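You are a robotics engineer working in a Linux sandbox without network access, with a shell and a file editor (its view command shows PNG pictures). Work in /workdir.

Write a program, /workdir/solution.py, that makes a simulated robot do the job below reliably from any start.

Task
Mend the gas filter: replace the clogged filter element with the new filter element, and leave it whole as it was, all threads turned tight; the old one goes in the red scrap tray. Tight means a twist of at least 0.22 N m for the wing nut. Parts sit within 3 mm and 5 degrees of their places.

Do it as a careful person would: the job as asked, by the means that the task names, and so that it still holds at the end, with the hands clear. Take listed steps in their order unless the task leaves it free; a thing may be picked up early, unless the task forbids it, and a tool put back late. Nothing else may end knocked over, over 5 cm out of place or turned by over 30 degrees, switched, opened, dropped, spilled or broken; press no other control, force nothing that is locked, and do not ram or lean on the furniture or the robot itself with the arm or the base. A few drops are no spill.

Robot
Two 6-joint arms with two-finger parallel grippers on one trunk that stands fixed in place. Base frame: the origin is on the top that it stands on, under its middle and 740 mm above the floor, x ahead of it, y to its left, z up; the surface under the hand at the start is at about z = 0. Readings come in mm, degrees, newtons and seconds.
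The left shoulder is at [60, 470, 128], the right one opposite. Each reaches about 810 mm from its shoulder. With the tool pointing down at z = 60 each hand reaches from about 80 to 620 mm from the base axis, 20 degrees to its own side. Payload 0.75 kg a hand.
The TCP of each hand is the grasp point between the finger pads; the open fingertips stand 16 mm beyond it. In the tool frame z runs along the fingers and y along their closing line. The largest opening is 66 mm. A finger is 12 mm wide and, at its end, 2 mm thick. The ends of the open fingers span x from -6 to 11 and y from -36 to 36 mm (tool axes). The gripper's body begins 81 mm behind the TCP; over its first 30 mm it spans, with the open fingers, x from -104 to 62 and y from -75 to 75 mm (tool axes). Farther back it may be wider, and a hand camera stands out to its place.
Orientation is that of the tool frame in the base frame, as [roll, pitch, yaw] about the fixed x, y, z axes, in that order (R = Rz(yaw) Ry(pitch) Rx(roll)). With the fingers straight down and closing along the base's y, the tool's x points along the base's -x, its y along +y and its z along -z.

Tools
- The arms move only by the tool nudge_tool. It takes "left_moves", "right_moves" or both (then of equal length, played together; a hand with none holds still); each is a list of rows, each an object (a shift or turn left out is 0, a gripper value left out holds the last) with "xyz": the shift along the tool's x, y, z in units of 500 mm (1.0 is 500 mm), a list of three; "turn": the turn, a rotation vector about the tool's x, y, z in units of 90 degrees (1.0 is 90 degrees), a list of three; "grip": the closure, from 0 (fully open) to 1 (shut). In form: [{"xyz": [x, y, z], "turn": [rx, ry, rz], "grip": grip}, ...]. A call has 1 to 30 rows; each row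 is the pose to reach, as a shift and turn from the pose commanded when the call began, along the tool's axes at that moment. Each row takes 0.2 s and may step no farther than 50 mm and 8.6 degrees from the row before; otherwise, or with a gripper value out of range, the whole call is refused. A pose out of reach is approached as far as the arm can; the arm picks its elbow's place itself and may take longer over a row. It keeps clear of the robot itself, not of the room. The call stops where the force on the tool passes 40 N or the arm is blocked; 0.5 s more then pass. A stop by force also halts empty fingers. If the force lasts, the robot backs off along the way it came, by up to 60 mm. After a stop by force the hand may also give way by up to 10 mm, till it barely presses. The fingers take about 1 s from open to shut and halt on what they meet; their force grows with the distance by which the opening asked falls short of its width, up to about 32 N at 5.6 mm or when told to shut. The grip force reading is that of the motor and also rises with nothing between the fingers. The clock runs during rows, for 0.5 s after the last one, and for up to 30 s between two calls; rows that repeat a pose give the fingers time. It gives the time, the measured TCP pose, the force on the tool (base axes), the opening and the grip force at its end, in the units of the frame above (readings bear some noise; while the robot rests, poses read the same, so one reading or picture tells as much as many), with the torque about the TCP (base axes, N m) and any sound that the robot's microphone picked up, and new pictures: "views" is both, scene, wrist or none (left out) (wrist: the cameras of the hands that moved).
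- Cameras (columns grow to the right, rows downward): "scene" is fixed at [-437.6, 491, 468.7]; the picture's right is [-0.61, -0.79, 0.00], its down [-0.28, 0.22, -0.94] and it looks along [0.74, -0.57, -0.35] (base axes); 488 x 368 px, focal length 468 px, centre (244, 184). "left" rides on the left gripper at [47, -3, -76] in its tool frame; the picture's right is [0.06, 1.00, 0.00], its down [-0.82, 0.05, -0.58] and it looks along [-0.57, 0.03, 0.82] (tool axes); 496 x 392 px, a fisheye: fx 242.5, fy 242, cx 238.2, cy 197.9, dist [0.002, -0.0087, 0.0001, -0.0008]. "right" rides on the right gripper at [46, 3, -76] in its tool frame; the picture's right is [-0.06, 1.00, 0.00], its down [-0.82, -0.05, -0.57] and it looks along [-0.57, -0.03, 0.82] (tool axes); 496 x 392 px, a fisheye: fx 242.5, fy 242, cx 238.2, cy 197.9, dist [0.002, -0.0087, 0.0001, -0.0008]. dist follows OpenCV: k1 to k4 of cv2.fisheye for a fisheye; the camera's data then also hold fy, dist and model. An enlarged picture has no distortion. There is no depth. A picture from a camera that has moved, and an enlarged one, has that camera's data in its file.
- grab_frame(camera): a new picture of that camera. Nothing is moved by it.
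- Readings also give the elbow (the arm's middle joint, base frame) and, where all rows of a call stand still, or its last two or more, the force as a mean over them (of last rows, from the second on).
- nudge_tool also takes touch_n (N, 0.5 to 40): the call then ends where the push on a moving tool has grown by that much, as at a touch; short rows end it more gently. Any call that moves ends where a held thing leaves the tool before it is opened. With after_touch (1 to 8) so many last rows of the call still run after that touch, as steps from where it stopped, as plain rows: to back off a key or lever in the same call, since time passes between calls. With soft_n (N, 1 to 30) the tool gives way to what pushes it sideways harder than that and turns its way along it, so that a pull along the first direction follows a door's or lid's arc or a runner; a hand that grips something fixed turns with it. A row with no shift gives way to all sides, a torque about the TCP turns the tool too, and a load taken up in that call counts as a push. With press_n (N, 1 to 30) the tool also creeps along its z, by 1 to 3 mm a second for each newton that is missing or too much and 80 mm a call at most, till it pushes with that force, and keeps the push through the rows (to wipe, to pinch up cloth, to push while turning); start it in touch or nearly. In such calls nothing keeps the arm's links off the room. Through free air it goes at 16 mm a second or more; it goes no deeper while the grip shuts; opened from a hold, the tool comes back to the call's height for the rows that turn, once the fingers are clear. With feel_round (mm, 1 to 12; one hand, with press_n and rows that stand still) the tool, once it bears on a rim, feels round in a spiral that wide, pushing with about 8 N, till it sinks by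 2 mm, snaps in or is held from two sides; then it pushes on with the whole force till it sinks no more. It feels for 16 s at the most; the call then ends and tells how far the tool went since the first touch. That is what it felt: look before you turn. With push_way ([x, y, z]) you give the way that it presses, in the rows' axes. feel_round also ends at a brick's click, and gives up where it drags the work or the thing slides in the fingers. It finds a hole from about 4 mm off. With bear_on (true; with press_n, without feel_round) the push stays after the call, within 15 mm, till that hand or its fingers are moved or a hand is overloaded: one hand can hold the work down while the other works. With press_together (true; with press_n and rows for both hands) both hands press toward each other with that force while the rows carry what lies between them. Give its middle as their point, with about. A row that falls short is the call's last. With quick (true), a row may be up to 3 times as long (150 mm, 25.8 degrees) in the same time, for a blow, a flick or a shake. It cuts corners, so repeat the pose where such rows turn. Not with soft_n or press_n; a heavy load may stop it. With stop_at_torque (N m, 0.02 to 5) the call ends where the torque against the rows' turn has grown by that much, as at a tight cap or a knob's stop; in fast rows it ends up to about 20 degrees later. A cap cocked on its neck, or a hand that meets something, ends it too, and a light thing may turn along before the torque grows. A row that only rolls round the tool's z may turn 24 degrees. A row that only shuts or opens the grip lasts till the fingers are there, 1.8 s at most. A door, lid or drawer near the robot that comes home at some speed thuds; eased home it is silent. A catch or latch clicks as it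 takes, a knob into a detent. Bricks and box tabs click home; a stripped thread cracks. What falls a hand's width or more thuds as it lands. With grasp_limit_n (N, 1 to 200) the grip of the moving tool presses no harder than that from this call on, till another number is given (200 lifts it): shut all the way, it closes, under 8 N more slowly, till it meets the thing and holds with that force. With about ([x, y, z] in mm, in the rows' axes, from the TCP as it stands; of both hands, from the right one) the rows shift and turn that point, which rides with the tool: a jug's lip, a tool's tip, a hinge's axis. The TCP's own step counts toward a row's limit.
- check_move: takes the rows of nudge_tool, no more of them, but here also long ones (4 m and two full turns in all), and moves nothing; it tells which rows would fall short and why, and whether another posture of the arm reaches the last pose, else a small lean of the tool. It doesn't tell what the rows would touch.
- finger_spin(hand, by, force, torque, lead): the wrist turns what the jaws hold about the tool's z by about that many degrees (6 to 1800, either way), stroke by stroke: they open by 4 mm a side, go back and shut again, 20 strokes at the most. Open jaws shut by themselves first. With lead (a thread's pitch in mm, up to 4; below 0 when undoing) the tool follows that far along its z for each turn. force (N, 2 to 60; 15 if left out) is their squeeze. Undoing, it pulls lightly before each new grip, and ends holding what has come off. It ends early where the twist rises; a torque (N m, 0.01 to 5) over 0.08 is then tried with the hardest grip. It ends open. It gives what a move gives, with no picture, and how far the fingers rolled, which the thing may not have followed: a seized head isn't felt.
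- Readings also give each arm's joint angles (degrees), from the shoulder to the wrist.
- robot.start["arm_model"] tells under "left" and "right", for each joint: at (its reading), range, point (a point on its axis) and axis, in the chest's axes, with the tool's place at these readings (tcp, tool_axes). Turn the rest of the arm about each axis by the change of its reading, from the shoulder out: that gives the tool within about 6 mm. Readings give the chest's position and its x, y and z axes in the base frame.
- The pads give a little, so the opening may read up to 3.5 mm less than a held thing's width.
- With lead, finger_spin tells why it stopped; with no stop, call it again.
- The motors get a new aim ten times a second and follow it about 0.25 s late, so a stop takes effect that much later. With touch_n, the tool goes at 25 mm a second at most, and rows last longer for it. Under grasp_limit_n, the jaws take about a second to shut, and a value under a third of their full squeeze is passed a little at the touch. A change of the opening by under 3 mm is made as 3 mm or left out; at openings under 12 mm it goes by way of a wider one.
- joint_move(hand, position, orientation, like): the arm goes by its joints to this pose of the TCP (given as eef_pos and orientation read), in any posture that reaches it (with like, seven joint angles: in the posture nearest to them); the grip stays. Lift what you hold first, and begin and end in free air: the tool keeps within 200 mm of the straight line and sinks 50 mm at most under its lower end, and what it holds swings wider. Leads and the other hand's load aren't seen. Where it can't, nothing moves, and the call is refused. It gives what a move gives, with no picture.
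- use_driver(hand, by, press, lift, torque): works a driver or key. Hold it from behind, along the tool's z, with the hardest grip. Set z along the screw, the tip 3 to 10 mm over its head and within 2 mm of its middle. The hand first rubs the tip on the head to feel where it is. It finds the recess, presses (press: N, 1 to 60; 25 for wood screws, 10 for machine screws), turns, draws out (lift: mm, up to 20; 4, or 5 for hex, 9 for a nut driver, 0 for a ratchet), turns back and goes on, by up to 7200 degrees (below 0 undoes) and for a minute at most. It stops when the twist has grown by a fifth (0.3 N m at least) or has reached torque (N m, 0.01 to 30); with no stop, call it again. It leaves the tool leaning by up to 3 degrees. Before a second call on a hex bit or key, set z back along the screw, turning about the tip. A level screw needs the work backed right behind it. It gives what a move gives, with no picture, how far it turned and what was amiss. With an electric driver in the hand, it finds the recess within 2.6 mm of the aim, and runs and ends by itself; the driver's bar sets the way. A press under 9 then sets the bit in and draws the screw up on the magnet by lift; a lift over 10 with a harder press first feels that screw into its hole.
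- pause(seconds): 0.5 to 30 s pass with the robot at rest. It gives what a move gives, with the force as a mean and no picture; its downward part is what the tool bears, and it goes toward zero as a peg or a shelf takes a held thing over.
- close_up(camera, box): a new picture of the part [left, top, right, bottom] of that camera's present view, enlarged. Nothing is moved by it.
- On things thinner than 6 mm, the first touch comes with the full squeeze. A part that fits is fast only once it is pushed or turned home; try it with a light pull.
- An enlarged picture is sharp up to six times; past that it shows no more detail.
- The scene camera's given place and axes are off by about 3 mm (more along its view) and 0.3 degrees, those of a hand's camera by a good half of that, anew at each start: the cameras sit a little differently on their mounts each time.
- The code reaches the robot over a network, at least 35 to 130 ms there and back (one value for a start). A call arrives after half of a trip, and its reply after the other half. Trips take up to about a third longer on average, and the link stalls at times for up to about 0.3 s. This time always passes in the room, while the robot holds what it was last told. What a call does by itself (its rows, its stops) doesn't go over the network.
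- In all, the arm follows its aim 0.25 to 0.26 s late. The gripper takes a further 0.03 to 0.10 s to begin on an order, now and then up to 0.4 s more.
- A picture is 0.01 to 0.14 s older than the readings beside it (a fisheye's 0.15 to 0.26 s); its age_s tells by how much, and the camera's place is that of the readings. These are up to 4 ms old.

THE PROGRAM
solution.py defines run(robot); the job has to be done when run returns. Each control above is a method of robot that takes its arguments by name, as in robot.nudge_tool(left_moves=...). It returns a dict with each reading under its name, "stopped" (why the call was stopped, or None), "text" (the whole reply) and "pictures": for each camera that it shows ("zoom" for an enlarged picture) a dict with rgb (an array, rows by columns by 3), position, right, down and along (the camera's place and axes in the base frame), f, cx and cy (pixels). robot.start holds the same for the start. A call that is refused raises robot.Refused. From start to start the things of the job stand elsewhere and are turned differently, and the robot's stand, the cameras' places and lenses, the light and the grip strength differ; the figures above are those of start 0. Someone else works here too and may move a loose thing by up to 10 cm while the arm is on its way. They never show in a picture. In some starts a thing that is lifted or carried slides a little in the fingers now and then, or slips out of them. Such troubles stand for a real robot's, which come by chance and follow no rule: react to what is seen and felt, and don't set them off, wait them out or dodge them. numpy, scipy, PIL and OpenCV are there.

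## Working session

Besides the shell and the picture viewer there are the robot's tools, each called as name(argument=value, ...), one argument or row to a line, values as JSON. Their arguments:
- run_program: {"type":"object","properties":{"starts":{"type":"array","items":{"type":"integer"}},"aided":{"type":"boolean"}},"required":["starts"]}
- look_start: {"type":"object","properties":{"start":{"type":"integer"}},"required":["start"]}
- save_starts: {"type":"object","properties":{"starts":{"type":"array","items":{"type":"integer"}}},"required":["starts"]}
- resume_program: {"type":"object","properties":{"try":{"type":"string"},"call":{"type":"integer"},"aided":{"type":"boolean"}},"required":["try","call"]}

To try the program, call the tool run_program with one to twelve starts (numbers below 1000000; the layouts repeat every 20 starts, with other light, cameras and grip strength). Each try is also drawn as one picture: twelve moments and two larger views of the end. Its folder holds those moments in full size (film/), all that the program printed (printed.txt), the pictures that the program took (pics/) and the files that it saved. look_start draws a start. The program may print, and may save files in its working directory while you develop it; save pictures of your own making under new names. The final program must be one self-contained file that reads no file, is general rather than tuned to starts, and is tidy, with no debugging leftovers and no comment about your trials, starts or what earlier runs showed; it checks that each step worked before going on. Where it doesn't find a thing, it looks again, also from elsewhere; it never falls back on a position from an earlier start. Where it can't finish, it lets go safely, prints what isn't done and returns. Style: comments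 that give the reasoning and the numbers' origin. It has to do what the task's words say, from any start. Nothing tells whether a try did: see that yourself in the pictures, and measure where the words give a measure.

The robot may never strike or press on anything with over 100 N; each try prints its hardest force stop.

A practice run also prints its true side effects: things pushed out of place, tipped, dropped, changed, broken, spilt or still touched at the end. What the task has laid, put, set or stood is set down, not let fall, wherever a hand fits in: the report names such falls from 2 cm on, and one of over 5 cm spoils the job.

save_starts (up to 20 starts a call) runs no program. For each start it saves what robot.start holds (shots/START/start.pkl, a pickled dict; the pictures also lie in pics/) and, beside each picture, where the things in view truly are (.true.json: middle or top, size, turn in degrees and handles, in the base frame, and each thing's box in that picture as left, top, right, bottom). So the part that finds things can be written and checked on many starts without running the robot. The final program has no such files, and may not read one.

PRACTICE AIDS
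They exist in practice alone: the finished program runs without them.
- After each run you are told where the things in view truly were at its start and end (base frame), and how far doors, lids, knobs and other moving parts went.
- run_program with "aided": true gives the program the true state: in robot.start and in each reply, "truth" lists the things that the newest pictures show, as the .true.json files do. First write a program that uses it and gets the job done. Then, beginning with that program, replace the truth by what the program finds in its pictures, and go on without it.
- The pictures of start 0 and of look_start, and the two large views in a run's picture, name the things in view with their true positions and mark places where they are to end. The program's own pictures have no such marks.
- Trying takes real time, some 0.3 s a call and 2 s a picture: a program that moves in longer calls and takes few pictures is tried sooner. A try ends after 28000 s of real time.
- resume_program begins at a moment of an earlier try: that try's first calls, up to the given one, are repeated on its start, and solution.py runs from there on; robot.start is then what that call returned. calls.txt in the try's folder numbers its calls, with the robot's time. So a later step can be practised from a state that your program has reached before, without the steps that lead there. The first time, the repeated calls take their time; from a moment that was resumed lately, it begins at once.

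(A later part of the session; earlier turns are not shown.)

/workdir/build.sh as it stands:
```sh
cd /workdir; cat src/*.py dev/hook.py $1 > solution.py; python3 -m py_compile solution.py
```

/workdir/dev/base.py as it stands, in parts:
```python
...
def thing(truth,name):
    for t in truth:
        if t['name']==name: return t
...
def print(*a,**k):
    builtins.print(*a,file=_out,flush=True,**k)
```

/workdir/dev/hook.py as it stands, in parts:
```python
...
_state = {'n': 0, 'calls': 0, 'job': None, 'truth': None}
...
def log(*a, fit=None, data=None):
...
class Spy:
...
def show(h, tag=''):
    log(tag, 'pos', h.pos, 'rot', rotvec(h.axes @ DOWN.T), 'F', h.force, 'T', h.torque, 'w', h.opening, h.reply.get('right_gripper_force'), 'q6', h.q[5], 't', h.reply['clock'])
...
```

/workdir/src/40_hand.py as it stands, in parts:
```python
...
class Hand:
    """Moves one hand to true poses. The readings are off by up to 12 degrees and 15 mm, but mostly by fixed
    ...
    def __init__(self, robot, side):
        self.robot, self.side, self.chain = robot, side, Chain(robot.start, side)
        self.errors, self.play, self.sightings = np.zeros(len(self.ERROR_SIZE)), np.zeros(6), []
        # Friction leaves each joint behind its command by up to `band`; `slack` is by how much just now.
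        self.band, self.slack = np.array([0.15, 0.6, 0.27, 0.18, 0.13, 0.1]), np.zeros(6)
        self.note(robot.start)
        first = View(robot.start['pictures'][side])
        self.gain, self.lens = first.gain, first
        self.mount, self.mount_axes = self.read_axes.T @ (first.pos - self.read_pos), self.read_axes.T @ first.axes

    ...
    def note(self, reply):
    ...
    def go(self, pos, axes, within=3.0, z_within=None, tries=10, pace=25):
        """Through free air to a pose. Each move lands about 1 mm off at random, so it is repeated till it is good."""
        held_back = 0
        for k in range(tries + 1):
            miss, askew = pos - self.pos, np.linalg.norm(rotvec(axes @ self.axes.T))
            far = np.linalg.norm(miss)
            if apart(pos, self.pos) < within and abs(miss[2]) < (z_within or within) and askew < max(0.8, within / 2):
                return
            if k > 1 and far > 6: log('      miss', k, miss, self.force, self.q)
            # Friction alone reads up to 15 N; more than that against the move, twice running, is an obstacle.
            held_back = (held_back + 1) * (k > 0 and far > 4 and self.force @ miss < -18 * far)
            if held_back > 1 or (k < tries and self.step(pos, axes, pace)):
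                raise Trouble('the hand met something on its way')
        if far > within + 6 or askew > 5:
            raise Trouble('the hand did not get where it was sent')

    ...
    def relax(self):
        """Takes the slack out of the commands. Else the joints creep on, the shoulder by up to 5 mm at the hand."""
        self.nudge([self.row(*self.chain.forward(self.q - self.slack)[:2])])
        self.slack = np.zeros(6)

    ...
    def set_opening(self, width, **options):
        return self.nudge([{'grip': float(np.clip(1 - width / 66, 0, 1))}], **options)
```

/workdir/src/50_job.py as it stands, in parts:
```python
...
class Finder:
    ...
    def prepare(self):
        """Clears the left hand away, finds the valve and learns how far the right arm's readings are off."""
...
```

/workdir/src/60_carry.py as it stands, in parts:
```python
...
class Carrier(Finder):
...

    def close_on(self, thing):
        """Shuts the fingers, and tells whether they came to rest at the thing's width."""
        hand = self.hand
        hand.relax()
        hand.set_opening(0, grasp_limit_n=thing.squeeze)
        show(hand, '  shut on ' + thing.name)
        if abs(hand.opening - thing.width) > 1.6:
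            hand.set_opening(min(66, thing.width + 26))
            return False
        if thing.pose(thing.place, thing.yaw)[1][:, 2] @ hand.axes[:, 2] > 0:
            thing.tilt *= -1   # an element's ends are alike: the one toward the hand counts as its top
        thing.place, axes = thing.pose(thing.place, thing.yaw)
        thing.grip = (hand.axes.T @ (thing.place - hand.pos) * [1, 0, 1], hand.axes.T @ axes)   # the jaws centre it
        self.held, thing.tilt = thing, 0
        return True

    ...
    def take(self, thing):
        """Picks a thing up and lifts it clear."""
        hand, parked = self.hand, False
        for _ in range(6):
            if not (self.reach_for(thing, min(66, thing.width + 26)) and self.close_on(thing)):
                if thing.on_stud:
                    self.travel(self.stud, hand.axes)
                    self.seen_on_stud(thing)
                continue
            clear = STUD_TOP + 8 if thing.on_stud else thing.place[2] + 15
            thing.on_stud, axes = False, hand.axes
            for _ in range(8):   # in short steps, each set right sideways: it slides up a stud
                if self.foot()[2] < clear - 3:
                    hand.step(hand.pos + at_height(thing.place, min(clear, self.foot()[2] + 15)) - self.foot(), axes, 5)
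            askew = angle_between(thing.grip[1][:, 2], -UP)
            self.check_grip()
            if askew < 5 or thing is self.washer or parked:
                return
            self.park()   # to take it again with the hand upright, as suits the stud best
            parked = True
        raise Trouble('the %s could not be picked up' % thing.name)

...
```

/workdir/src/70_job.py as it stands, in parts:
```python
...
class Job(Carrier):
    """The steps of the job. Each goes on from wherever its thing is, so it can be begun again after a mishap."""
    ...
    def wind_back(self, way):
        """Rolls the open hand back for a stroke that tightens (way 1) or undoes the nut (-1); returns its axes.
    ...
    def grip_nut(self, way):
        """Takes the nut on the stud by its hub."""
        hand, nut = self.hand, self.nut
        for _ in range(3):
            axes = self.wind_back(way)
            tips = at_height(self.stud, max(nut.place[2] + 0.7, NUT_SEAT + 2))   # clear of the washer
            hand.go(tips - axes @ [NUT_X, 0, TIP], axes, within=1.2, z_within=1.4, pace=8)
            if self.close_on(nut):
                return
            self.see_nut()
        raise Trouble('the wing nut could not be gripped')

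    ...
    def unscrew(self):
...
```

```bash
cd /workdir && cat dev/hook.py; cat src/30_shapes.py; sed -n 40,62p runs/033_start154/dbg.txt | cut -c1-200
```

```text
import os, pickle, time, traceback
from PIL import Image
np.set_printoptions(precision=2, suppress=True, linewidth=220)
_out = open('dbg.txt', 'a') if '_start' in os.path.basename(os.getcwd()) else None
_state = {'n': 0, 'calls': 0, 'job': None, 'truth': None}
def draw_fit(fit, scale=1):
    v0 = fit.parts[0][0]
    im = cv2.resize(np.clip(v0.rgb, 0, 255).astype(np.uint8), None, fx=scale, fy=scale, interpolation=cv2.INTER_CUBIC)
    for (v, V, *_), e in zip(fit.parts, fit.edges):
        if v.rgb is not v0.rgb: continue
        a, b, t = Edges._outline(v, V)
        for pts, col in ((v.project(V[a] * (1 - t) + V[b] * t), (255, 0, 255)), (e.pixels, (0, 255, 0))):
            for p in pts:
                if np.abs(p).max() < 2000: cv2.circle(im, tuple(int(x) for x in np.round((p + .5) * scale - .5)), 0 if scale < 2 else 1, col, -1)
    return im
def log(*a, fit=None, data=None):
    tag = ''
    if _out and fit is not None:
        os.makedirs('fits', exist_ok=True); _state['n'] += 1
        tag = 'fits/%03d_%s.jpg' % (_state['n'], str(a[0]).split()[0]); Image.fromarray(draw_fit(fit)).save(tag, quality=92)
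    if _out and data is not None:
        os.makedirs('data', exist_ok=True); _state['n'] += 1
        t = 'data/%03d_%s.pkl' % (_state['n'], str(a[0]).split()[0]); pickle.dump(data, open(t, 'wb')); tag += ' ' + t
    print('[%d]' % _state['calls'], *[round(float(x), 2) if isinstance(x, (float, np.floating)) else x for x in a], tag, file=_out, flush=True)
class Spy:
    def __init__(s, robot): s._r = robot; s.start = robot.start; s.Refused = robot.Refused; s.truth = {}; s._take(robot.start)
    def _take(s, r):
        for t in r.get('truth') or []: s.truth[t['name']] = t
    def __getattr__(s, n):
        f = getattr(s._r, n)
        def g(**k):
            r = f(**k); _state['calls'] += 1; s._take(r)
            extra = [l for l in r.get('text', '').split('\n') if not l.startswith(('clock', 'left_', 'right_', 'chest', 'right joints', 'left joints')) and 'f, cx and cy' not in l and 'stops so far' not in l and l.strip()]
            if r.get('stopped') or (extra and n not in ('grab_frame', 'close_up')): log('  >>', n, r.get('stopped'), extra)
            return r
        return g
def show(h, tag=''):
    log(tag, 'pos', h.pos, 'rot', rotvec(h.axes @ DOWN.T), 'F', h.force, 'T', h.torque, 'w', h.opening, h.reply.get('right_gripper_force'), 'q6', h.q[5], 't', h.reply['clock'])
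def side(robot, P, half=25, names=()):
    v = View(robot.start['pictures']['scene']); u = v.project(P)[0]
    r = robot.close_up(camera='scene', box=[int(u[0] - half * 1.33), int(u[1] - half), int(u[0] + half * 1.33), int(u[1] + half)])
    for t in r.get('truth') or []:
        if any(n in t['name'] for n in names): log('   truth', t['name'], t.get('centre'), 'yaw', t['yaw'], 'tilt', t.get('tilt'), t.get('foot_top_z'))
def keep_data(view, extra=None):
    j = _state['job']
    return dict(view=view.__dict__, extra=extra, pos=j.hand.pos, axes=j.hand.axes, opening=j.hand.opening, stud=j.stud, valve_axes=j.valve_axes, truth=dict(j.robot.truth))
def peek(job, thing=None):
    if not job.robot.truth: return
    P = job.hand.read_pos + job.hand.read_axes @ [0, 0, 20]
    v = View(job.robot.start['pictures']['scene']); u = np.clip(v.project(P)[0], 45, v.size - 45)
    r = job.robot.close_up(camera='scene', box=[int(u[0] - 40), int(u[1] - 30), int(u[0] + 40), int(u[1] + 30)])
    job.robot.grab_frame(camera='right')
    for t in job.robot.truth.values():
        key = (t.get('centre'), t['yaw'], t.get('tilt'))
        if _state.get(t['name']) != key: log('      truth', t['name'], t.get('centre'), 'yaw', t['yaw'], 'tilt', t.get('tilt'), t.get('foot_top_z'))
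        _state[t['name']] = key
# ---------------------------------------------------------------- the things
# Each shape lists convex solids with the colours inside and outside their outline and the cue of that edge.
# Sizes are measured from enlarged pictures, to about 0.2 mm.

# The fixed valve: origin on the table under the stud, y toward the green coil.
VALVE = [(box(-50, 50, -75, 125, 0, 4.4), 'grey dark', 'teal', '-teal'),                        # plate
         (cylinder(6.3, 79.9, 85.1, 0, 72.3, n=6), 'yellow', 'green', 'red'),                   # coil's nut
         (cylinder(28.8, 45, 60.5), 'yellow', 'grey dark teal', 'yellow'),                      # cup
         (box(-19.5, 19.5, -30.7, 97.5, 20.8, 45.8), 'yellow', 'grey dark teal', 'yellow'),     # body
         (rounded_box(-16.9, 16.9, 55.6, 89.2, 46, 79.5, 3.4), 'green', 'grey dark', 'green')]  # coil
VALVE += [(cylinder(6.35, 4.4, 6.2, x, y, n=24), 'yellow', 'grey dark', 'yellow')               # bolts' washers
          for x in (-37.1, 37.1) for y in (-60.05, 110.4)]

CUP_FLOOR, BOWL_TOP, NUT_SEAT, STUD_TOP = 54, 100, 103, 109   # heights over the table
PEG_FOOT, PEG_TOP = 21, 25                                      # the same on the washer's stand

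TIP = 16     # the fingertips stand this far beyond the TCP
PAD_X = 3.5  # and their middle lies this far along the tool's x


def finger_shape(opening, length=22):
    """The wedge-shaped ends of both fingers, in the tool frame: 10 mm wide and 1.6 thick at the tip."""
    return [(np.array([[PAD_X + side * (5 + 0.185 * up), sign * (opening / 2 + outer * (1.6 + 0.474 * up)), TIP - up]
                       for up in (0, length) for side in (-1, 1) for outer in (0, 1)]), 'grey dark', 'teal', '-teal')
            for sign in (-1, 1)]


class Thing:
    """How a thing looks and is held, and where it was last seen. Its origin is the middle of its foot.
    marks: rings (colour, radius, height) that pick it out in a wide picture; shape: its outlines, for Fit;
    width: the opening that it is held with; tips: how far over its foot the fingertips go; squeeze: in N;
    seat: the height of its foot in the whole filter; entry: that height when its hole meets the stud."""

    def __init__(self, name, radius, height, marks, shape, width=0, tips=0, squeeze=0, seat=0, entry=STUD_TOP):
        self.name, self.radius, self.height, self.marks, self.shape = name, radius, height, marks, shape
        self.width, self.tips, self.squeeze, self.seat, self.entry = width, tips, squeeze, seat, entry
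        self.place, self.yaw = None, 0.0
        self.tilt = 0.0    # after a fall: its turn about its own y, through its middle
        self.on_stud = self.fallen = False
        self.grip = None   # while it is held: its origin and axes in the tool frame

    def pose(self, place, yaw):
        """Its origin and axes."""
        axes, half = about_z(yaw) @ rotation([0, self.tilt, 0]), UP * self.height / 2
        return place + half - axes @ half, axes


def new_element():
    """Its top shows a yellow ring between two black rims."""
    return Thing('new element', 17, 32, [('yellow', 12.3, 32), ('-yellow', 3, 32), ('teal', 30, 32)],
                 [(ring(15.15, 32), 'yellow', '-yellow', 'yellow'), (ring(9.45, 32), '-yellow', 'yellow', '-yellow'),
                  (cylinder(17, 0, 31.5), '-teal', 'teal', '-teal')], width=32.7, tips=15, squeeze=15, seat=CUP_FLOOR)


def clogged_element():
    """It is dark all over, so only its silhouette is used."""
    return Thing('clogged element', 17, 32, [('dark brown', 12.3, 32), ('dark brown', 8, 20), ('teal', 32, 16)],
                 [(cylinder(17, 0, 31.5), 'dark brown', 'any', '-light')],
                 width=32.7, tips=15, squeeze=15, seat=CUP_FLOOR)


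def wing_nut():
    """Its steel sides mirror the table, so only the faces that look upward are used. The wings lie along x."""
    return Thing('wing nut', 18, 19, [('grey', 5.2, 9), ('teal dark', 1, 9), ('teal', 12, 9)],
                 [(np.r_[ring(7.5, 8.2), ring(6.7, 9)], 'grey', 'teal dark', '-teal'),
                  (ring(3.3, 9), 'any', '-teal', 'any')]
                 + [(box(side * 10.9, side * 16.8, -1.4, 1.4, 19.2, 19.2), '-teal', 'any', 'any') for side in (-1, 1)],
                 width=13.2, tips=1.5, squeeze=200, seat=NUT_SEAT)


def fibre_washer():
    return Thing('washer', 11, 2.5, [('red', 7.5, 2.5), ('-red', 15, 2.5), ('-red', 1, 2.5)],
                 [(cylinder(10.95, 0, 2.4), 'red', '-red', 'red')],
                 width=20.4, tips=-4.5, squeeze=30, seat=BOWL_TOP)


def filter_bowl():
    """Its side mirrors the table too: the rim of its flat roof and the hole in its boss are used."""
    return Thing('bowl', 24, 46, [('grey', 18, 39), ('grey', 11, 39), ('teal', 31, 39)],
                 [(ring(23.45, 39), 'grey', 'any', 'any'), (ring(3.45, 46), 'any', '-teal', 'any')],
                 width=47.1, tips=20, squeeze=28, seat=CUP_FLOOR, entry=STUD_TOP - 36)


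def washer_stand():
    return Thing('washer stand', 35, 25, [('yellow', 19, 12), ('teal', 43, 6)],
                 [(box(-25, 25, -25, 25, 0, 11.7), 'yellow', 'teal', '-teal')])


def scrap_tray():
    return Thing('scrap tray', 85, 30, [], [])


[83]   rolled pos [277.65  37.79 121.26] rot [ -0.     0.49 107.16] F [-0.4 -2.2 -0.6] T [ 0.18  0.08 -0.07] w 12.9 29.7 q6 -39.96 t 108.8 
[88]   shut on wing nut pos [279.73  32.49 122.18] rot [  0.04  -0.26 -73.3 ] F [ 5.8 12.2  1.2] T [-0.16  0.14  0.02] w 12.9 30.1 q6 140.21 t 115.6 
[89]   rolled pos [278.37  35.9  122.68] rot [ -0.09  -0.04 105.98] F [-0.9 -4.  -1.5] T [ 0.26 -0.03 -0.03] w 12.9 30.2 q6 -38.88 t 117.9 
[95]   shut on wing nut pos [279.91  31.61 127.07] rot [  0.1   -0.01 -73.91] F [-2.5 -5.1 -0.1] T [ 0.17 -0.04  0.  ] w 12.9 30.0 q6 140.7 t 125.9 
[96]   rolled pos [278.03  36.7  127.88] rot [  0.17   0.06 105.36] F [-0.7 -1.5  1.3] T [ 0.13  0.1  -0.01] w 12.9 30.2 q6 -38.25 t 128.1 
[102]   shut on wing nut pos [280.06  30.66 124.15] rot [ -0.16  -0.15 -75.51] F [3.4 6.5 0.6] T [-0.15  0.18  0.02] w 12.9 29.8 q6 142.26 t 135.7 
[103]   rolled pos [277.98  37.93 124.86] rot [  0.1    0.43 103.75] F [-3.  -8.   0.3] T [ 0.09 -0.12 -0.09] w 12.9 30.0 q6 -36.58 t 137.9 
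[111]   shut on wing nut pos [279.61  32.17 123.28] rot [  0.3   -0.1  -76.09] F [-0.4  2.2  0.1] T [-0.1  -0.06 -0.04] w 12.9 29.9 q6 142.97 t 147.2 
[112]   rolled pos [278.1   36.32 124.11] rot [ -0.07  -0.49 103.19] F [-4.1 -8.3 -7. ] T [ 0.3   0.06 -0.03] w 12.9 29.7 q6 -36.02 t 149.4 
[122]   shut on wing nut pos [279.87  30.97 127.37] rot [  0.31   0.08 -77.51] F [-1.7 -3.2  0.1] T [ 0.06  0.   -0.01] w 12.9 30.1 q6 144.26 t 161.3 
[123]   rolled pos [278.07  37.53 128.  ] rot [ -0.06  -0.19 102.06] F [-3.1 -7.3  0.5] T [ 0.21  0.01 -0.04] w 12.9 30.6 q6 -34.86 t 163.7 
[129]   shut on wing nut pos [279.42  32.41 125.07] rot [  0.1    0.01 -78.31] F [-0.4 -3.2 -0.1] T [0.18 0.03 0.02] w 12.9 29.9 q6 145.17 t 171.7 
[130]   rolled pos [278.39  35.84 125.89] rot [  0.12  -0.19 101.08] F [ -5.5 -13.2  -0.2] T [ 0.23 -0.04 -0.04] w 12.9 30.2 q6 -34.02 t 174.0 
[131]   pulled 0.2 pos [278.52  36.1  126.05] rot [ -0.1    0.62 101.44] F [ -6.8 -14.8 -12.2] T [ 0.31 -0.03  0.01] w 12.9 30.3 q6 -34.38 t 176.7 
[137]   shut on wing nut pos [279.64  30.58 124.87] rot [ -0.1   -0.37 -79.01] F [1.2 3.9 0.5] T [-0.02  0.03  0.02] w 12.9 30.0 q6 145.86 t 184.5 
[138]   rolled pos [278.1   38.14 125.39] rot [ -0.12   0.19 100.25] F [ 0.5 -0.2  0.2] T [ 0.27  0.06 -0.05] w 12.9 29.8 q6 -33.03 t 186.7 
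[139]   pulled 0.2 pos [278.11  38.2  125.56] rot [ -0.32   0.83 100.62] F [ -4.3  -9.2 -14.1] T [ 0.34 -0.04 -0.03] w 12.9 30.0 q6 -33.4 t 189.3 
[145]   shut on wing nut pos [279.47  31.   128.07] rot [  0.13  -0.1  -80.21] F [-1.3 -2.8  0.2] T [ 0.09 -0.01 -0.01] w 12.9 30.3 q6 147.04 t 197.1 
[146]   rolled pos [282.33  33.62 128.31] rot [  0.27  -0.29 -10.82] F [ -6.8 -12.8  -2.5] T [ 0.19 -0.03 -0.04] w 12.9 29.7 q6 77.51 t 198.5 
[147]   pulled 0.2 pos [282.47  33.92 128.55] rot [ -0.79   0.16 -10.64] F [ -6.6 -15.5 -12.3] T [ 0.25 -0.1  -0.03] w 12.9 29.8 q6 77.32 t 201.1 
[152]   shut on wing nut pos [281.84  33.76 131.3 ] rot [  0.49  -0.12 -10.73] F [0.7 1.5 1.2] T [-0.16  0.1   0.02] w 12.9 30.1 q6 77.41 t 206.8 
[153]   rolled pos [275.92  34.78 133.2 ] rot [ -0.07  -1.22 168.67] F [4.1 6.4 8.6] T [ 0.01  0.1  -0.07] w 2.2 30.1 q6 -101.47 t 209.0 
[154]   pulled 34.0 pos [276.35  35.17 167.22] rot [ -0.24  -1.64 169.01] F [ -6.9 -14.3  -4.7] T [ 0.16 -0.07 -0.03] w 2.2 30.0 q6 -101.82 t 211.6 
```

```bash
cd /workdir && for r in 032 033; do for d in runs/${r}_start*; do echo -n "$(basename $d): "; grep "shut on wing nut" $d/dbg.txt | sed -E 's/.*pos \[ *([-0-9.]+) +([-0-9.]+) +([-0-9.]+) *\].* w ([0-9.]+).*/\3/' | tr '\n' ' '; echo; done; done
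```

```text
032_start133: 121.57 120.24 119.18 123.31 118.31 123.99 119.88 123.15 123.83 124.81 125.12 125.67 124.47 21.75 125.46 125.81 126.03 123.12 124.47 124.62 123.57 122.53 120.58 121.06 121.15 
032_start141: 120.41 119.57 120.98 121.38 121.41 121.6 124.78 120.71 122.29 124.86 125.27 124.58 127.02 16.8 125.49 125.24 126.08 122.51 124.01 122.05 122.81 122.22 122.04 120.55 121.21 
032_start143: 122.03 120.65 121.64 120.57 121.47 122.05 122.64 123.03 122.87 125.25 124.94 125.61 126.85 16.59 125.64 126.54 125.36 124.64 122.68 122.46 123.94 122.49 121.68 123.65 121.5 
032_start144: 121.83 120.39 122.31 120.07 122.6 123.48 123.46 122.21 122.44 124.74 124.27 124.72 127.35 17.8 125.66 124.51 125.96 124.64 123.46 122.91 122.49 121.13 120.67 121.41 121.39 
032_start145: 119.64 120.89 119.97 120.15 121.35 121.29 121.76 122.87 123.25 123.17 123.83 124.96 125.3 17.74 124.72 124.51 124.11 123.4 123.22 122.51 122.43 122.2 121.17 123.41 121.76 
032_start146: 120.77 120.85 120.58 121.65 121.15 121.15 121.88 121.64 123.26 123.85 124.36 125.75 125.77 18.73 125.83 124.73 124.31 124.93 122.4 122.32 122.93 123.02 121.51 121.5 120.91 
032_start147: 120.1 119.81 120.01 122.2 121.2 121.7 121.2 123.4 123.7 124. 125.39 123.9 126.09 16.63 124.87 124.45 123.69 123.29 123.29 123.4 122.6 122.2 121.5 121.5 121.8 
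032_start148: 121.26 121.16 122.39 121.37 121.16 122.27 121.39 122.77 122.95 124.46 124.86 125.03 125.68 16.56 125.46 124.86 124.64 123.85 122.94 122.64 121.55 122.15 121.48 122.53 121.31 
032_start149: 120.57 120.51 120.28 120.59 121.41 121.2 121.97 121.81 123.97 124.26 124.08 125.28 126.5 15.7 125.14 125.13 124.15 124.24 123.67 122.2 121.36 122.23 121.96 121.36 121.03 
032_start150: 120.56 119.55 120.67 121.68 120.57 121.86 122.4 122.36 122.99 125.11 124.6 125.69 126.66 16.18 124.58 123.94 125.09 123.66 122.87 122.77 122.46 122.68 121.37 121.87 121.96 
032_start151: 120.08 119.61 121.05 121.41 121.52 121.34 122.34 122.45 123.13 124.15 124.92 124.95 125.42 18.15 125.25 124.44 124.16 122.66 124.4 123.43 121.86 121.38 121.07 120.74 121.85 
032_start152: 120.24 120.53 121.57 120.48 120.88 122.65 122.19 122.98 123.76 124.67 125.05 125.18 126.66 17.74 124.27 124.95 124.07 124.17 122.95 123.09 122.21 121.3 120.95 121.5 121.06 
033_start153: 121.69 120.62 120.12 121.13 121.37 123.46 122.23 121.88 124.07 124.93 125.41 125.11 126.45 20.98 125.65 125.45 124.82 123.83 122.7 123.17 121.7 122.3 120.47 121.19 122.18 
033_start154: 119.56 123.07 118.86 120.35 122.18 127.07 124.15 123.28 127.37 125.07 124.87 128.07 131.3 
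033_start155: 120.31 120.62 122.02 121.01 120.5 123.3 121.39 123.1 124.79 124.33 124.06 125.39 125.62 18.01 124.5 125.1 123.6 124.6 124. 122.98 122. 122.89 120.82 121.42 121.4 
033_start156: 119.84 120.7 121.29 121.5 121.43 120.78 121.68 122.78 123.92 122.76 125.62 123.38 126.63 17.6 125.07 124.82 126.65 123.3 123.35 123.41 123.03 121.78 121.74 120.1 123.42 
033_start157: 120.5 119.97 120.2 120.07 121.68 122.13 124.01 122.27 122.79 123.29 125.51 124.3 126.8 17.17 124.17 125.5 124.37 124.21 122.87 121.56 122.1 121.47 122.39 121.86 121.27 
033_start158: 120.53 120.76 120.14 120.63 121.65 121.03 122.13 123.16 122.84 122.95 125.31 125.55 125.57 18.03 124.67 124.35 124.15 124.16 123.28 123.05 122.96 122.05 121.84 121.66 121.32 
033_start159: 120.7 121.94 120.83 120.43 121.4 122.37 122.33 122.99 123.11 122.95 126.4 125.87 126.26 16.84 125.85 124.82 124.66 123.33 123.27 122.87 122.4 121.29 119.99 122.42 121. 
033_start160: 121.49 120.9 120.19 121.09 121.4 119.9 122.7 122.9 122.4 124.6 125.3 125.99 125.31 19.54 124.31 125.32 124.52 126.22 123.32 122.72 123.61 123.11 121.43 121.92 124.42 
033_start161: 120.01 120.62 121.52 119.53 121.31 122.13 122.11 122.02 123.33 122.93 125.25 126. 126.72 17.93 125.96 124.31 124.12 122.45 122.95 120.87 122.74 122.97 121.97 120.95 120.65 
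033_start162: 119.95 120.76 120.65 120.33 121.98 122.15 122.99 122.91 124.01 124.68 124.65 125.85 126.14 17.52 124.05 123.93 124.63 123.62 122.92 122.69 122.16 121.93 120.95 121.77 122.55 
033_start163: 120.72 118.98 120.21 122.17 121.55 121.75 122.72 123.3 125.1 124.73 124.99 123.88 124.94 16.91 126.29 124.11 125.18 125.04 123.5 123.53 122.11 121.64 122.08 120.62 121.24 
033_start164: 119.85 121.62 120.15 121.76 122.58 121.54 121.54 123.3 123.15 124.14 124.56 125.64 125.02 17.99 125.95 124.02 124.12 123.72 122.88 122.2 123.47 122.56 122.16 121.37 120.63 
```

```bash
cd /workdir && cp -r src keep/src_v3 && python3 - <<'E'
import re
p='src/60_carry.py';s=open(p).read()
s=s.replace("""        hand.relax()
        hand.set_opening(0, grasp""","""        log('    before relax', hand.pos, 'band', hand.band, 'slack', hand.slack, 'F', hand.force)
        hand.relax()
        log('    after relax ', hand.pos, 'F', hand.force)
        hand.set_opening(0, grasp""")
open(p,'w').write(s)
E
cat > dev/t_nut.py <<'E'
def run(robot):
    robot=Spy(robot)
    job=Job(robot);_state['job']=job
    old=Hand.step
    def step(self,pos,axes,pace=25,**o):
        a=self.pos.copy(); q=self.q.copy(); sl=self.slack.copy()
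        r=old(self,pos,axes,pace,**o)
        if _state.get('on'): log('      step want',pos-a,'went',self.pos-a,'dq',self.q-q,'slack0',sl[:3],'band',self.band[:3])
        return r
    Hand.step=step
    try:
        job.prepare()
        _state['on']=True
        job.unscrew()
    except Exception as e:
        log(traceback.format_exc());print('CRASH',repr(e)[:200])
E
sh build.sh dev/t_nut.py
```

```text
(no output)
```

run_program(
  starts=[154,133],
  aided=true,
)

```text
start 154: the program ran to its end; ended at 183 s after 129 calls; force stops 0; side effects: fv nut is still touched; picture: runs/034_start154/film.png
truly, at the start (base frame, mm): new filter element middle [227.0, -148.0, 16.0], turned -49.0 degrees; filter bowl middle [270.0, 40.0, 77.0], turned -90.0 degrees; red fibre washer middle [270.0, 40.0, 101.0], turned -90.0 degrees; wing nut middle [270.0, 40.0, 112.0], turned -90.0 degrees; scrap top [139.0, 223.0, 4.0], turned -122.0 degrees; washer stand middle [330.0, -200.0, 13.0], turned -90.0 degrees; leaflet middle [568.0, 137.0, 133.0], turned -73.0 degrees; red scrap tray middle [139.0, 223.0, 15.0], turned -122.0 degrees
truly, at the end (base frame, mm): new filter element middle [227.0, -148.0, 16.0], turned -49.0 degrees; filter bowl middle [270.0, 40.0, 77.0], turned -92.0 degrees; red fibre washer middle [269.0, 40.0, 102.0], turned -92.0 degrees; wing nut middle [270.0, 41.0, 171.0], turned -33.0 degrees; scrap top [139.0, 223.0, 4.0], turned -122.0 degrees; red scrap tray middle [139.0, 223.0, 15.0], turned -122.0 degrees; washer stand middle [330.0, -200.0, 13.0], turned -90.0 degrees; leaflet middle [568.0, 137.0, 133.0], turned -73.0 degrees

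start 133: the program ran to its end; ended at 177 s after 129 calls; force stops 0; side effects: fv nut is still touched; picture: runs/034_start133/film.png
truly, at the start (base frame, mm): new filter element middle [366.0, -23.0, 16.0], turned -163.0 degrees; filter bowl middle [270.0, -60.0, 77.0], turned -90.0 degrees; red fibre washer middle [270.0, -60.0, 101.0], turned -90.0 degrees; wing nut middle [270.0, -60.0, 112.0], turned -90.0 degrees; scrap top [212.0, 194.0, 4.0], turned -123.0 degrees; leaflet middle [538.0, -78.0, 133.0], turned -92.0 degrees; red scrap tray middle [212.0, 194.0, 15.0], turned -123.0 degrees; washer stand middle [330.0, -300.0, 13.0], turned -90.0 degrees
truly, at the end (base frame, mm): new filter element middle [366.0, -23.0, 16.0], turned -163.0 degrees; filter bowl middle [270.0, -60.0, 77.0], turned -90.0 degrees; red fibre washer middle [270.0, -60.0, 102.0], turned -90.0 degrees; wing nut middle [271.0, -62.0, 145.0], turned -34.0 degrees; scrap top [212.0, 194.0, 4.0], turned -123.0 degrees; leaflet middle [538.0, -78.0, 133.0], turned -92.0 degrees; washer stand middle [330.0, -300.0, 13.0], turned -90.0 degrees; red scrap tray middle [212.0, 194.0, 15.0], turned -123.0 degrees
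```

```bash
cd /workdir && grep -A400 "step want" runs/034_start154/dbg.txt | grep -E "step want|relax|shut on" | cut -c1-215 | sed -n '4,64p'
```

```text
[36]     after relax  [280.8   31.03 120.15] F [-0.4 -0.7 -0.8] 
[37]   shut on wing nut pos [280.29  30.85 120.24] rot [  0.    -0.01 -70.48] F [-1.9 -5.5 -0.2] T [ 0.19 -0.01  0.01] w 12.9 29.4 q6 137.28 t 46.9 
[41]       step want [ 1.4  -5.34  1.44] went [ 1.22 -4.52 -0.93] dq [-0.28 -0.8   1.65 -0.1  -0.43  0.61] slack0 [0. 0. 0.] band [0.15 0.6  0.26] 
[42]       step want [ 0.19 -0.82  2.37] went [ 0.67 -0.83  2.41] dq [-0.12 -0.39  0.25  0.06 -0.08 -0.02] slack0 [-0.15 -0.6   0.26] band [0.15 0.6  0.26] 
[42]     before relax [280.39  30.76 121.04] band [0.15 0.6  0.26 0.15 0.15 0.13] slack [-0.15 -0.6   0.26  0.15 -0.15 -0.13] F [ 7.1 18.4  2.8] 
[43]     after relax  [280.33  29.61 116.51] F [ 6.3 18.4  1.6] 
[44]   shut on wing nut pos [280.44  29.81 118.33] rot [ -0.13  -0.   -71.78] F [ 6.3 13.8 -0.2] T [-0.25  0.09 -0.01] w 12.9 29.8 q6 138.51 t 57.3 
[48]       step want [ 1.07 -5.16  1.66] went [ 1.16 -3.72  3.1 ] dq [-0.39 -1.68  2.51  0.32 -1.36  0.31] slack0 [0. 0. 0.] band [0.15 0.6  0.26] 
[49]       step want [-0.09 -1.43 -1.45] went [ 0.73 -1.76 -1.19] dq [-0.04 -0.44  1.04 -0.29 -0.57 -0.17] slack0 [-0.15 -0.6   0.26] band [0.15 0.6  0.26] 
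[49]     before relax [280.67  30.42 121.26] band [0.15 0.6  0.26 0.15 0.15 0.13] slack [-0.08 -0.6   0.26 -0.15 -0.15 -0.13] F [ 4.7 12.1  0.1] 
[50]     after relax  [280.93  29.31 121.45] F [ 0.9  1.5 -1.2] 
[51]   shut on wing nut pos [280.16  30.35 121.17] rot [  0.28  -0.16 -72.47] F [ 4.2 10.9  1.9] T [-0.2   0.06  0.06] w 12.9 30.1 q6 139.32 t 67.1 
[55]       step want [ 0.59 -5.38 -4.62] went [-0.06 -5.66 -9.29] dq [-0.33 -1.06  3.72  0.24 -1.86  1.15] slack0 [0. 0. 0.] band [0.15 0.6  0.26] 
[56]       step want [0.65 0.28 4.68] went [0.22 0.05 6.71] dq [-0.01  0.01 -1.3  -0.02  1.16 -0.49] slack0 [-0.15 -0.6   0.26] band [0.15 0.6  0.22] 
[57]       step want [ 0.43  0.23 -2.04] went [0.94 0.95 0.03] dq [-0.05 -0.17  0.31  0.02 -0.63 -0.06] slack0 [-0.15 -0.6  -0.22] band [0.15 0.6  0.25] 
[58]       step want [-0.52 -0.73 -2.07] went [-0.47 -1.41 -3.34] dq [-0.01  0.03  0.58 -0.02 -0.11 -0.01] slack0 [-0.12 -0.53  0.25] band [0.15 0.6  0.25] 
[58]     before relax [279.85  30.05 119.93] band [0.15 0.6  0.25 0.15 0.13 0.13] slack [-0.09  0.07  0.25  0.07 -0.01 -0.13] F [-2.5 -5.4 -1.4] 
[59]     after relax  [280.57  30.51 118.65] F [ 5.3 11.7  2.4] 
[60]   shut on wing nut pos [279.87  30.55 119.95] rot [  0.14   0.   -73.98] F [ 6.6 13.7  6.5] T [-0.21  0.23  0.02] w 12.9 29.6 q6 140.81 t 79.2 
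[64]       step want [ 0.89 -5.06  2.03] went [ 2.   -5.07  0.78] dq [-0.45 -1.29  2.23  0.09 -0.89  0.64] slack0 [0. 0. 0.] band [0.15 0.6  0.25] 
[64]     before relax [280.88  30.71 120.43] band [0.15 0.6  0.25 0.15 0.13 0.13] slack [-0.15 -0.6   0.25 -0.09 -0.13  0.13] F [ 7.7 18.6  2.2] 
[65]     after relax  [280.84  29.98 117.43] F [ 1.8  2.2 -2.7] 
[66]   shut on wing nut pos [279.95  30.23 118.42] rot [ -0.23   0.07 -74.98] F [2.  4.9 0.4] T [-0.16 -0.02  0.  ] w 12.9 30.0 q6 141.75 t 88.6 
[70]       step want [ 0.48 -6.37  2.02] went [ 1.31 -7.16  1.27] dq [-0.38 -1.88  3.22 -0.17 -1.12  0.99] slack0 [0. 0. 0.] band [0.15 0.6  0.25] 
[70]     before relax [280.54  29.93 121.43] band [0.15 0.6  0.25 0.15 0.13 0.13] slack [-0.15 -0.6   0.25 -0.01 -0.13  0.13] F [ 6.8 17.5  3. ] 
[71]     after relax  [281.14  29.69 120.74] F [ 4.9 12.1  1.8] 
[72]   shut on wing nut pos [280.15  30.05 121.84] rot [ -0.12  -0.12 -76.39] F [1.2 2.6 0.2] T [0.04 0.13 0.  ] w 12.9 30.8 q6 143.19 t 97.7 
[76]       step want [ 0.56 -5.42  0.63] went [-0.58 -4.19  1.5 ] dq [-0.28 -2.42  4.18  0.41 -2.49  1.11] slack0 [0. 0. 0.] band [0.15 0.6  0.25] 
[77]       step want [ 1.14 -1.22 -0.87] went [ 1.53 -2.15  2.49] dq [-0.15  0.   -0.48 -0.23  0.81 -0.15] slack0 [-0.15 -0.6   0.25] band [0.15 0.63 0.24] 
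[78]       step want [-0.38  0.93 -3.37] went [ 0.8   0.16 -3.6 ] dq [ 0.05  0.43 -0.1  -0.32 -0.06 -0.18] slack0 [-0.08  0.63 -0.24] band [0.15 0.63 0.24] 
[79]       step want [-1.19  0.77  0.23] went [-0.68  0.43  0.28] dq [-0.01 -0.01 -0.04  0.27  0.01 -0.39] slack0 [0.04 0.63 0.24] band [0.15 0.63 0.24] 
[79]     before relax [280.16  30.36 122.74] band [0.15 0.63 0.24 0.15 0.11 0.15] slack [ 0.08 -0.63  0.24  0.15 -0.11  0.15] F [-1.4 -3.  -3.7] 
[80]     after relax  [280.81  31.52 121.66] F [-1.3 -3.3 -2.8] 
[81]   shut on wing nut pos [279.89  30.97 122.75] rot [  0.04  -0.09 -76.89] F [-3.2 -5.3 -0.1] T [0.18 0.   0.02] w 12.9 30.0 q6 143.76 t 110.3 
[85]       step want [-0.18 -5.46 -0.  ] went [-0.73 -5.35 -2.18] dq [-0.16 -0.79  1.88 -0.02 -0.18  1.64] slack0 [0. 0. 0.] band [0.15 0.63 0.24] 
[86]       step want [ 0.55 -0.11  2.18] went [0.71 0.26 1.35] dq [-0.03 -0.57  0.78 -0.06 -0.85 -0.56] slack0 [-0.15 -0.63  0.24] band [0.15 0.63 0.24] 
[86]     before relax [279.78  31.07 122.35] band [0.15 0.63 0.24 0.15 0.11 0.16] slack [-0.15 -0.63  0.24 -0.12 -0.11 -0.16] F [ 7.3 17.9  2.5] 
[87]     after relax  [280.44  29.91 121.76] F [4.9 9.9 1.3] 
[88]   shut on wing nut pos [279.95  30.15 124.06] rot [  0.29   0.03 -78.29] F [ 4.4 11.5  3.2] T [-0.22  0.04 -0.01] w 12.9 30.1 q6 145.09 t 120.5 
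[92]       step want [ 0.15 -5.82 -2.02] went [-0.44 -5.39 -4.57] dq [-0.18 -1.    2.72 -0.04 -0.93  1.  ] slack0 [0. 0. 0.] band [0.15 0.63 0.24] 
[93]       step want [ 0.59 -0.43  2.55] went [ 0.89 -0.34  1.4 ] dq [-0.14 -0.15  0.01  0.11 -0.02 -0.03] slack0 [-0.15 -0.63  0.24] band [0.15 0.63 0.24] 
[93]     before relax [279.87  30.77 122.53] band [0.15 0.63 0.24 0.15 0.11 0.16] slack [-0.12 -0.63  0.24  0.13 -0.11 -0.16] F [ 5.8 13.  -0.2] 
[94]     after relax  [279.58  31.17 120.94] F [ 3.3  6.3 -1.9] 
[95]   shut on wing nut pos [279.75  30.26 121.12] rot [ -0.3   -0.12 -79.9 ] F [1.2 3.5 0.4] T [-0.11 -0.1   0.04] w 12.9 29.7 q6 146.73 t 130.8 
[99]       step want [ 0.37 -4.7   2.22] went [-0.93 -3.2   3.3 ] dq [-0.05 -1.35  1.87 -0.01 -0.67  1.04] slack0 [0. 0. 0.] band [0.15 0.63 0.24] 
[100]       step want [ 1.3  -1.5  -1.08] went [ 2.55 -1.64  0.5 ] dq [-0.35 -0.34  0.53  0.1  -0.35 -0.25] slack0 [-0.15 -0.63  0.24] band [0.15 0.63 0.24] 
[101]       step want [-1.24  0.14 -1.58] went [-0.93 -0.58 -1.82] dq [ 0.02 -0.12  0.57  0.1  -0.24 -0.57] slack0 [-0.15 -0.63  0.24] band [0.15 0.63 0.24] 
[101]     before relax [279.84  29.96 123.93] band [0.15 0.63 0.24 0.15 0.11 0.18] slack [ 0.15 -0.49  0.24 -0.02  0.02 -0.18] F [ 6.6 16.4  2. ] 
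[102]     after relax  [279.86  30.65 122.43] F [ 6.3 14.5  2.5] 
[103]   shut on wing nut pos [279.87  30.75 121.94] rot [  0.08   0.13 -79.99] F [2.6 6.9 0. ] T [-0.03  0.11  0.04] w 12.9 30.2 q6 146.79 t 142.3 
[108]       step want [-0.19 -5.19  0.21] went [ 1.2  -5.21  2.41] dq [-0.19 -1.4   2.12 -0.41 -0.63  0.26] slack0 [0. 0. 0.] band [0.15 0.63 0.24] 
[109]       step want [-1.39  0.02 -2.2 ] went [-1.6   0.24 -2.54] dq [-0.   -0.19  0.84  0.45 -0.61  0.32] slack0 [-0.1  -0.63  0.24] band [0.15 0.63 0.24] 
[109]     before relax [279.27  30.89 124.33] band [0.15 0.63 0.24 0.15 0.11 0.18] slack [-0.01 -0.56  0.24  0.15 -0.11 -0.16] F [ 8.1 17.8  2.9] 
[110]     after relax  [278.86  30.79 122.62] F [ 6.3 15.1  2. ] 
[111]   shut on wing nut pos [279.64  30.15 123.22] rot [ -0.06   0.32 -81.7 ] F [ 2.7  6.2 -0.4] T [-0.1   0.22  0.  ] w 12.9 30.0 q6 148.43 t 155.0 
[116]       step want [ 0.5  -4.74  1.64] went [ 1.35 -4.21  6.54] dq [-0.3  -2.    2.45 -0.03 -1.18  0.47] slack0 [0. 0. 0.] band [0.15 0.63 0.24] 
[117]       step want [-0.85 -0.53 -4.89] went [-0.45 -0.92 -4.51] dq [ 0.08 -0.06  0.97 -0.21 -0.57 -0.15] slack0 [-0.15 -0.63  0.24] band [0.15 0.63 0.24] 
[117]     before relax [279.85  30.27 125.55] band [0.15 0.63 0.24 0.15 0.11 0.18] slack [ 0.15 -0.54  0.24 -0.11 -0.11 -0.18] F [ 7.4 17.4  2.6] 
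[118]     after relax  [280.02  29.91 120.33] F [ 8.  17.4  1.8] 
[119]   shut on wing nut pos [279.91  29.54 122.83] rot [ -0.19  -0.13 -82.1 ] F [-1.7 -3.4 -1. ] T [ 0.11 -0.15  0.03] w 12.9 29.9 q6 148.89 t 168.0 
[122]     before relax [282.72  32.81 126.75] band [0.15 0.63 0.24 0.15 0.11 0.18] slack [0. 0. 0. 0. 0. 0.] F [-2.9 -4.9 -3.9] 
```

```bash
cd /workdir && cp keep/src_v3/60_carry.py src/60_carry.py && python3 - <<'E'
p='src/60_carry.py';s=open(p).read()
s=s.replace('''    def close_on(self, thing):
        """Shuts the fingers, and tells whether they came to rest at the thing's width."""
        hand = self.hand
        hand.relax()
        hand.set_opening(0, grasp_limit_n=thing.squeeze)
        show(hand, '  shut on ' + thing.name)
        if abs(hand.opening - thing.width) > 1.6:
''','''    def close_on(self, thing):
        """Shuts the fingers, and tells whether they came to rest at the thing's width. The arm may drift
        meanwhile: 2.5 mm too high, the pads would have only half of the nut's hub or the washer's edge."""
        hand = self.hand
        hand.relax()
        hand.set_opening(0, grasp_limit_n=thing.squeeze)
        show(hand, '  shut on %s (high %.1f)' % (thing.name, hand.pos[2] - hand.goal[2]))
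        if abs(hand.opening - thing.width) > 1.6 or hand.pos[2] > hand.goal[2] + 2.5:
''')
open(p,'w').write(s)
p='src/40_hand.py';s=open(p).read()
s=s.replace('''        held_back = 0
        for k in range(tries + 1):''','''        self.goal, held_back = pos, 0
        for k in range(tries + 1):''')
s=s.replace('''        self.note(robot.start)
        first = View''','''        self.note(robot.start)
        self.goal = self.pos   # where it was last sent
        first = View''')
open(p,'w').write(s)
p='src/70_job.py';s=open(p).read()
s=s.replace('''        for _ in range(3):
            axes = self.wind_back(way)''','''        for _ in range(6):
            axes = self.wind_back(way)''')
open(p,'w').write(s)
E
grep -n "shut on" dev/*.py | head; grep -h "shut on" runs/03[23]_start*/dbg.txt | grep -v "wing nut" | sed -E 's/.*shut on ([a-z ]+) pos \[ *([-0-9.]+) +([-0-9.]+) +([-0-9.]+) *\].*/\1 \4/' | sort | awk '{k=$0; sub(/ [-0-9.]+$/,"",k); a[k]=a[k]" "$NF} END{for(k in a) print k":"a[k]}'; grep -n "" runs/033_start157/dbg.txt | grep -E "wing|rolled|pulled|twists|idle" | tail -32 | cut -c1-190
```

```text
dev/margins.py:22:        elif s.startswith('shut on'):
washer: 110.31 110.33 110.34 110.48 110.49 110.65 110.8 110.89 110.9 110.92 110.95 111.06 111.17 111.29 111.42 111.51 111.7 111.72 111.73 112.1 112.26 112.38 112.43 28.83 30.37 30.57 31.35 31.6 31.79 31.8 31.8 31.83 32.16 32.29 32.39 32.47 32.55 32.86 33.21 33.23 33.48 33.59 33.62 33.64 33.92 34.12
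new element: 26.71 28.68 29.12 29.35 29.4 29.51 29.77 29.86 29.87 30.03 30.13 30.21 30.39 30.49 30.58 31.04 31.1 31.16 31.65 31.76 31.85 32.09 32.16 32.47 32.75 33.93
clogged element: 82.73 82.98 83.8 83.9 84.06 84.16 84.18 84.34 84.53 84.7 84.74 84.74 84.98 85.09 85.13 85.7 85.79 85.97 86.1 86.25 86.4 87.23 87.36
bowl: 35.31 35.8 35.84 36.19 36.26 36.37 36.4 36.55 36.78 36.92 37.01 37.02 37.06 37.32 37.36 37.49 37.72 37.74 37.87 38.26 38.28 38.77 38.85 39.14 87.63 88.61 88.71 89.21 89.21 89.31 89.4 89.52 89.54 89.58 89.71 90.06 90.13 90.16 90.23 90.26 90.26 90.41 90.49 90.54 90.6 90.67 91.1 91.24 91.44 96.01 96.37
216:[484]   rolled pos [ 276.78 -169.39  122.34] rot [ -0.36  -0.2  -79.11] F [1.3 0.7 1. ] T [0.17 0.07 0.02] w 13.0 33.0 q6 134.47 t 620.6 
217:[492]   shut on wing nut pos [ 275.41 -164.51  121.56] rot [  0.03   0.15 101.79] F [ 1.6  3.2 -0.1] T [-0.26  0.04 -0.03] w 13.0 32.8 q6 -45.93 t 629.8 
218:[493]   rolled pos [ 276.68 -169.49  120.91] rot [ -0.66  -0.12 -77.92] F [1.1 1.1 0.5] T [-0.01 -0.07  0.09] w 13.0 32.8 q6 133.2 t 632.9 
219:[498]   shut on wing nut pos [ 275.7  -165.02  122.1 ] rot [ -0.04  -0.27 102.59] F [ 2.3  3.1 -0.3] T [-0.18  0.05  0.01] w 13.0 33.0 q6 -46.74 t 639.5 
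220:[499]   rolled pos [ 276.38 -168.98  121.85] rot [ -0.26  -0.19 -76.91] F [4.7 5.6 2.1] T [-0.33  0.12  0.06] w 13.0 33.2 q6 132.35 t 641.7 
221:[506]   shut on wing nut pos [ 275.61 -164.82  121.47] rot [  0.    -0.03 103.19] F [ 1.3  1.6 -0.2] T [-0.22  0.01  0.02] w 13.0 32.8 q6 -47.35 t 650.3 
222:[507]   rolled pos [ 276.57 -169.29  121.22] rot [ -0.56  -0.23 -76.52] F [2.7 2.6 3.2] T [-0.11  0.29  0.02] w 13.0 33.2 q6 131.93 t 653.3 
223:[512]   shut on wing nut pos [ 275.42 -164.51  122.39] rot [  0.14  -0.19 104.49] F [ 1.2  1.1 -0.3] T [ 0.17 -0.02 -0.03] w 13.0 33.2 q6 -48.7 t 660.4 
224:[513]   rolled pos [ 276.99 -169.71  121.95] rot [ -0.34  -0.02 -75.62] F [3.5 4.5 1. ] T [0.18 0.05 0.08] w 13.0 33.3 q6 130.78 t 663.4 
225:[518]   shut on wing nut pos [ 275.68 -165.71  121.86] rot [ -0.22   0.1  104.79] F [3.5 5.2 0.5] T [-0.12  0.2  -0.02] w 13.0 32.9 q6 -48.87 t 670.4 
226:[519]   rolled pos [ 276.49 -168.18  121.47] rot [ -0.01  -0.16 -74.61] F [4.3 6.3 2.8] T [-0.32  0.08  0.09] w 13.0 32.9 q6 130.09 t 679.6 
227:[524]   shut on wing nut pos [ 275.51 -164.61  121.27] rot [ -0.08  -0.06 106.09] F [ 1.5  0.4 -0.1] T [ 0.17 -0.05  0.  ] w 13.0 33.5 q6 -50.15 t 686.6 
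229:[525]   rolled pos [ 277.71 -165.96  121.19] rot [ 0.01 -0.28 33.61] F [-0.4  0.5 -0.1] T [ 0.03  0.08 -0.19] w 13.0 32.8 q6 21.96 t 691.3 
230:[525]   idle [ 0.06  0.09 -0.04  0.07  0.06  0.02  0.09  0.06  0.02  0.08  0.09] left 0.08 
231:[526]   rolled pos [ 277.72 -165.97  121.18] rot [ 0.09 -0.14 33.11] F [1.5 1.3 0. ] T [-0.13 -0.07  0.16] w 13.0 33.1 q6 22.34 t 692.1 
232:[528]   rolled pos [ 277.81 -166.06  121.19] rot [ 0.06 -0.2  30.21] F [0.5 0.2 0. ] T [0.13 0.06 0.19] w 13.0 32.9 q6 25.27 t 694.5 
233:[530]   rolled pos [ 277.9  -166.16  121.18] rot [-0.07 -0.26 27.01] F [ 0.7  0.3 -0.1] T [ 0.16 -0.02  0.12] w 13.0 32.8 q6 28.57 t 696.9 
234:[532]   rolled pos [ 277.9  -166.16  121.18] rot [-0.04 -0.21 24.71] F [1.6 2.  0.5] T [-0.07 -0.04  0.21] w 13.0 33.2 q6 30.82 t 699.3 
235:[534]   rolled pos [ 278.   -166.26  121.18] rot [ 0.02 -0.23 21.51] F [-0.4  0.7  0.4] T [0.16 0.04 0.21] w 13.0 33.0 q6 33.98 t 701.7 
236:[536]   rolled pos [ 278.09 -166.35  121.18] rot [-0.03 -0.27 18.61] F [0.9 0.5 0.2] T [-0.01 -0.06  0.23] w 13.1 33.2 q6 36.91 t 704.3 
237:[538]   rolled pos [ 278.09 -166.45  121.18] rot [ 0.01 -0.29 15.71] F [ 0.6  1.  -0.1] T [ 0.   -0.05  0.28] w 13.1 32.8 q6 39.8 t 706.9 
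238:[540]   rolled pos [ 278.29 -166.76  121.48] rot [ 0.03 -0.23 13.31] F [1.4 1.3 0.6] T [-0.08 -0.08  0.35] w 13.1 32.8 q6 42.1 t 709.2 
239:[542]   rolled pos [ 278.38 -166.95  121.48] rot [-0.02 -0.25  9.81] F [ 1.  -0.4  0.1] T [0.17 0.03 0.23] w 13.3 32.9 q6 45.61 t 711.6 
240:[544]   rolled pos [ 278.49 -167.05  121.49] rot [ 0.1  -0.27  6.9 ] F [1.3 1.5 0.8] T [ 0.   -0.14  0.32] w 13.5 33.2 q6 48.44 t 714.0 
241:[546]   rolled pos [ 278.48 -167.15  121.39] rot [ 0.03 -0.29  3.9 ] F [ 0.9 -0.4  0.7] T [ 0.22 -0.13  0.34] w 13.6 33.1 q6 51.49 t 716.4 
242:[548]   rolled pos [ 278.48 -167.24  121.47] rot [-0.05 -0.23  1.7 ] F [0.9 0.6 1. ] T [ 0.12 -0.21  0.38] w 13.6 32.7 q6 53.69 t 718.8 
243:[550]   rolled pos [ 278.48 -167.24  121.18] rot [-0.03 -0.25 -1.4 ] F [ 1.1 -0.4 -0.4] T [ 0.08 -0.23  0.38] w 13.8 32.9 q6 56.79 t 721.1 
244:[552]   rolled pos [ 278.48 -167.34  121.17] rot [-0.01 -0.17 -4.1 ] F [ 0.9 -0.7  1. ] T [ 0.08 -0.22  0.46] w 13.8 32.8 q6 59.42 t 723.5 
245:[554]   rolled pos [ 278.37 -167.53  121.28] rot [-0.01 -0.2  -6.7 ] F [ 0.3 -1.3  0.6] T [ 0.17 -0.21  0.46] w 13.8 33.2 q6 62.03 t 725.9 
246:[556]   rolled pos [ 278.37 -167.62  121.28] rot [-0.   -0.22 -9.5 ] F [ 0.8 -1.   1.3] T [ 0.17 -0.25  0.56] w 13.8 33.1 q6 64.84 t 728.3 
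247:[558]   rolled pos [ 278.38 -167.72  121.28] rot [  0.01  -0.15 -12.2 ] F [ 1.4 -1.   0.8] T [ 0.05 -0.16  0.53] w 13.8 32.8 q6 67.47 t 730.7 
248:[559]   twists [0.   0.   0.08 0.03 0.06 0.09 0.09 0.15 0.15 0.17 0.14 0.16 0.17 0.22 0.24 0.28 0.34 0.36 0.41] 13.8 
```

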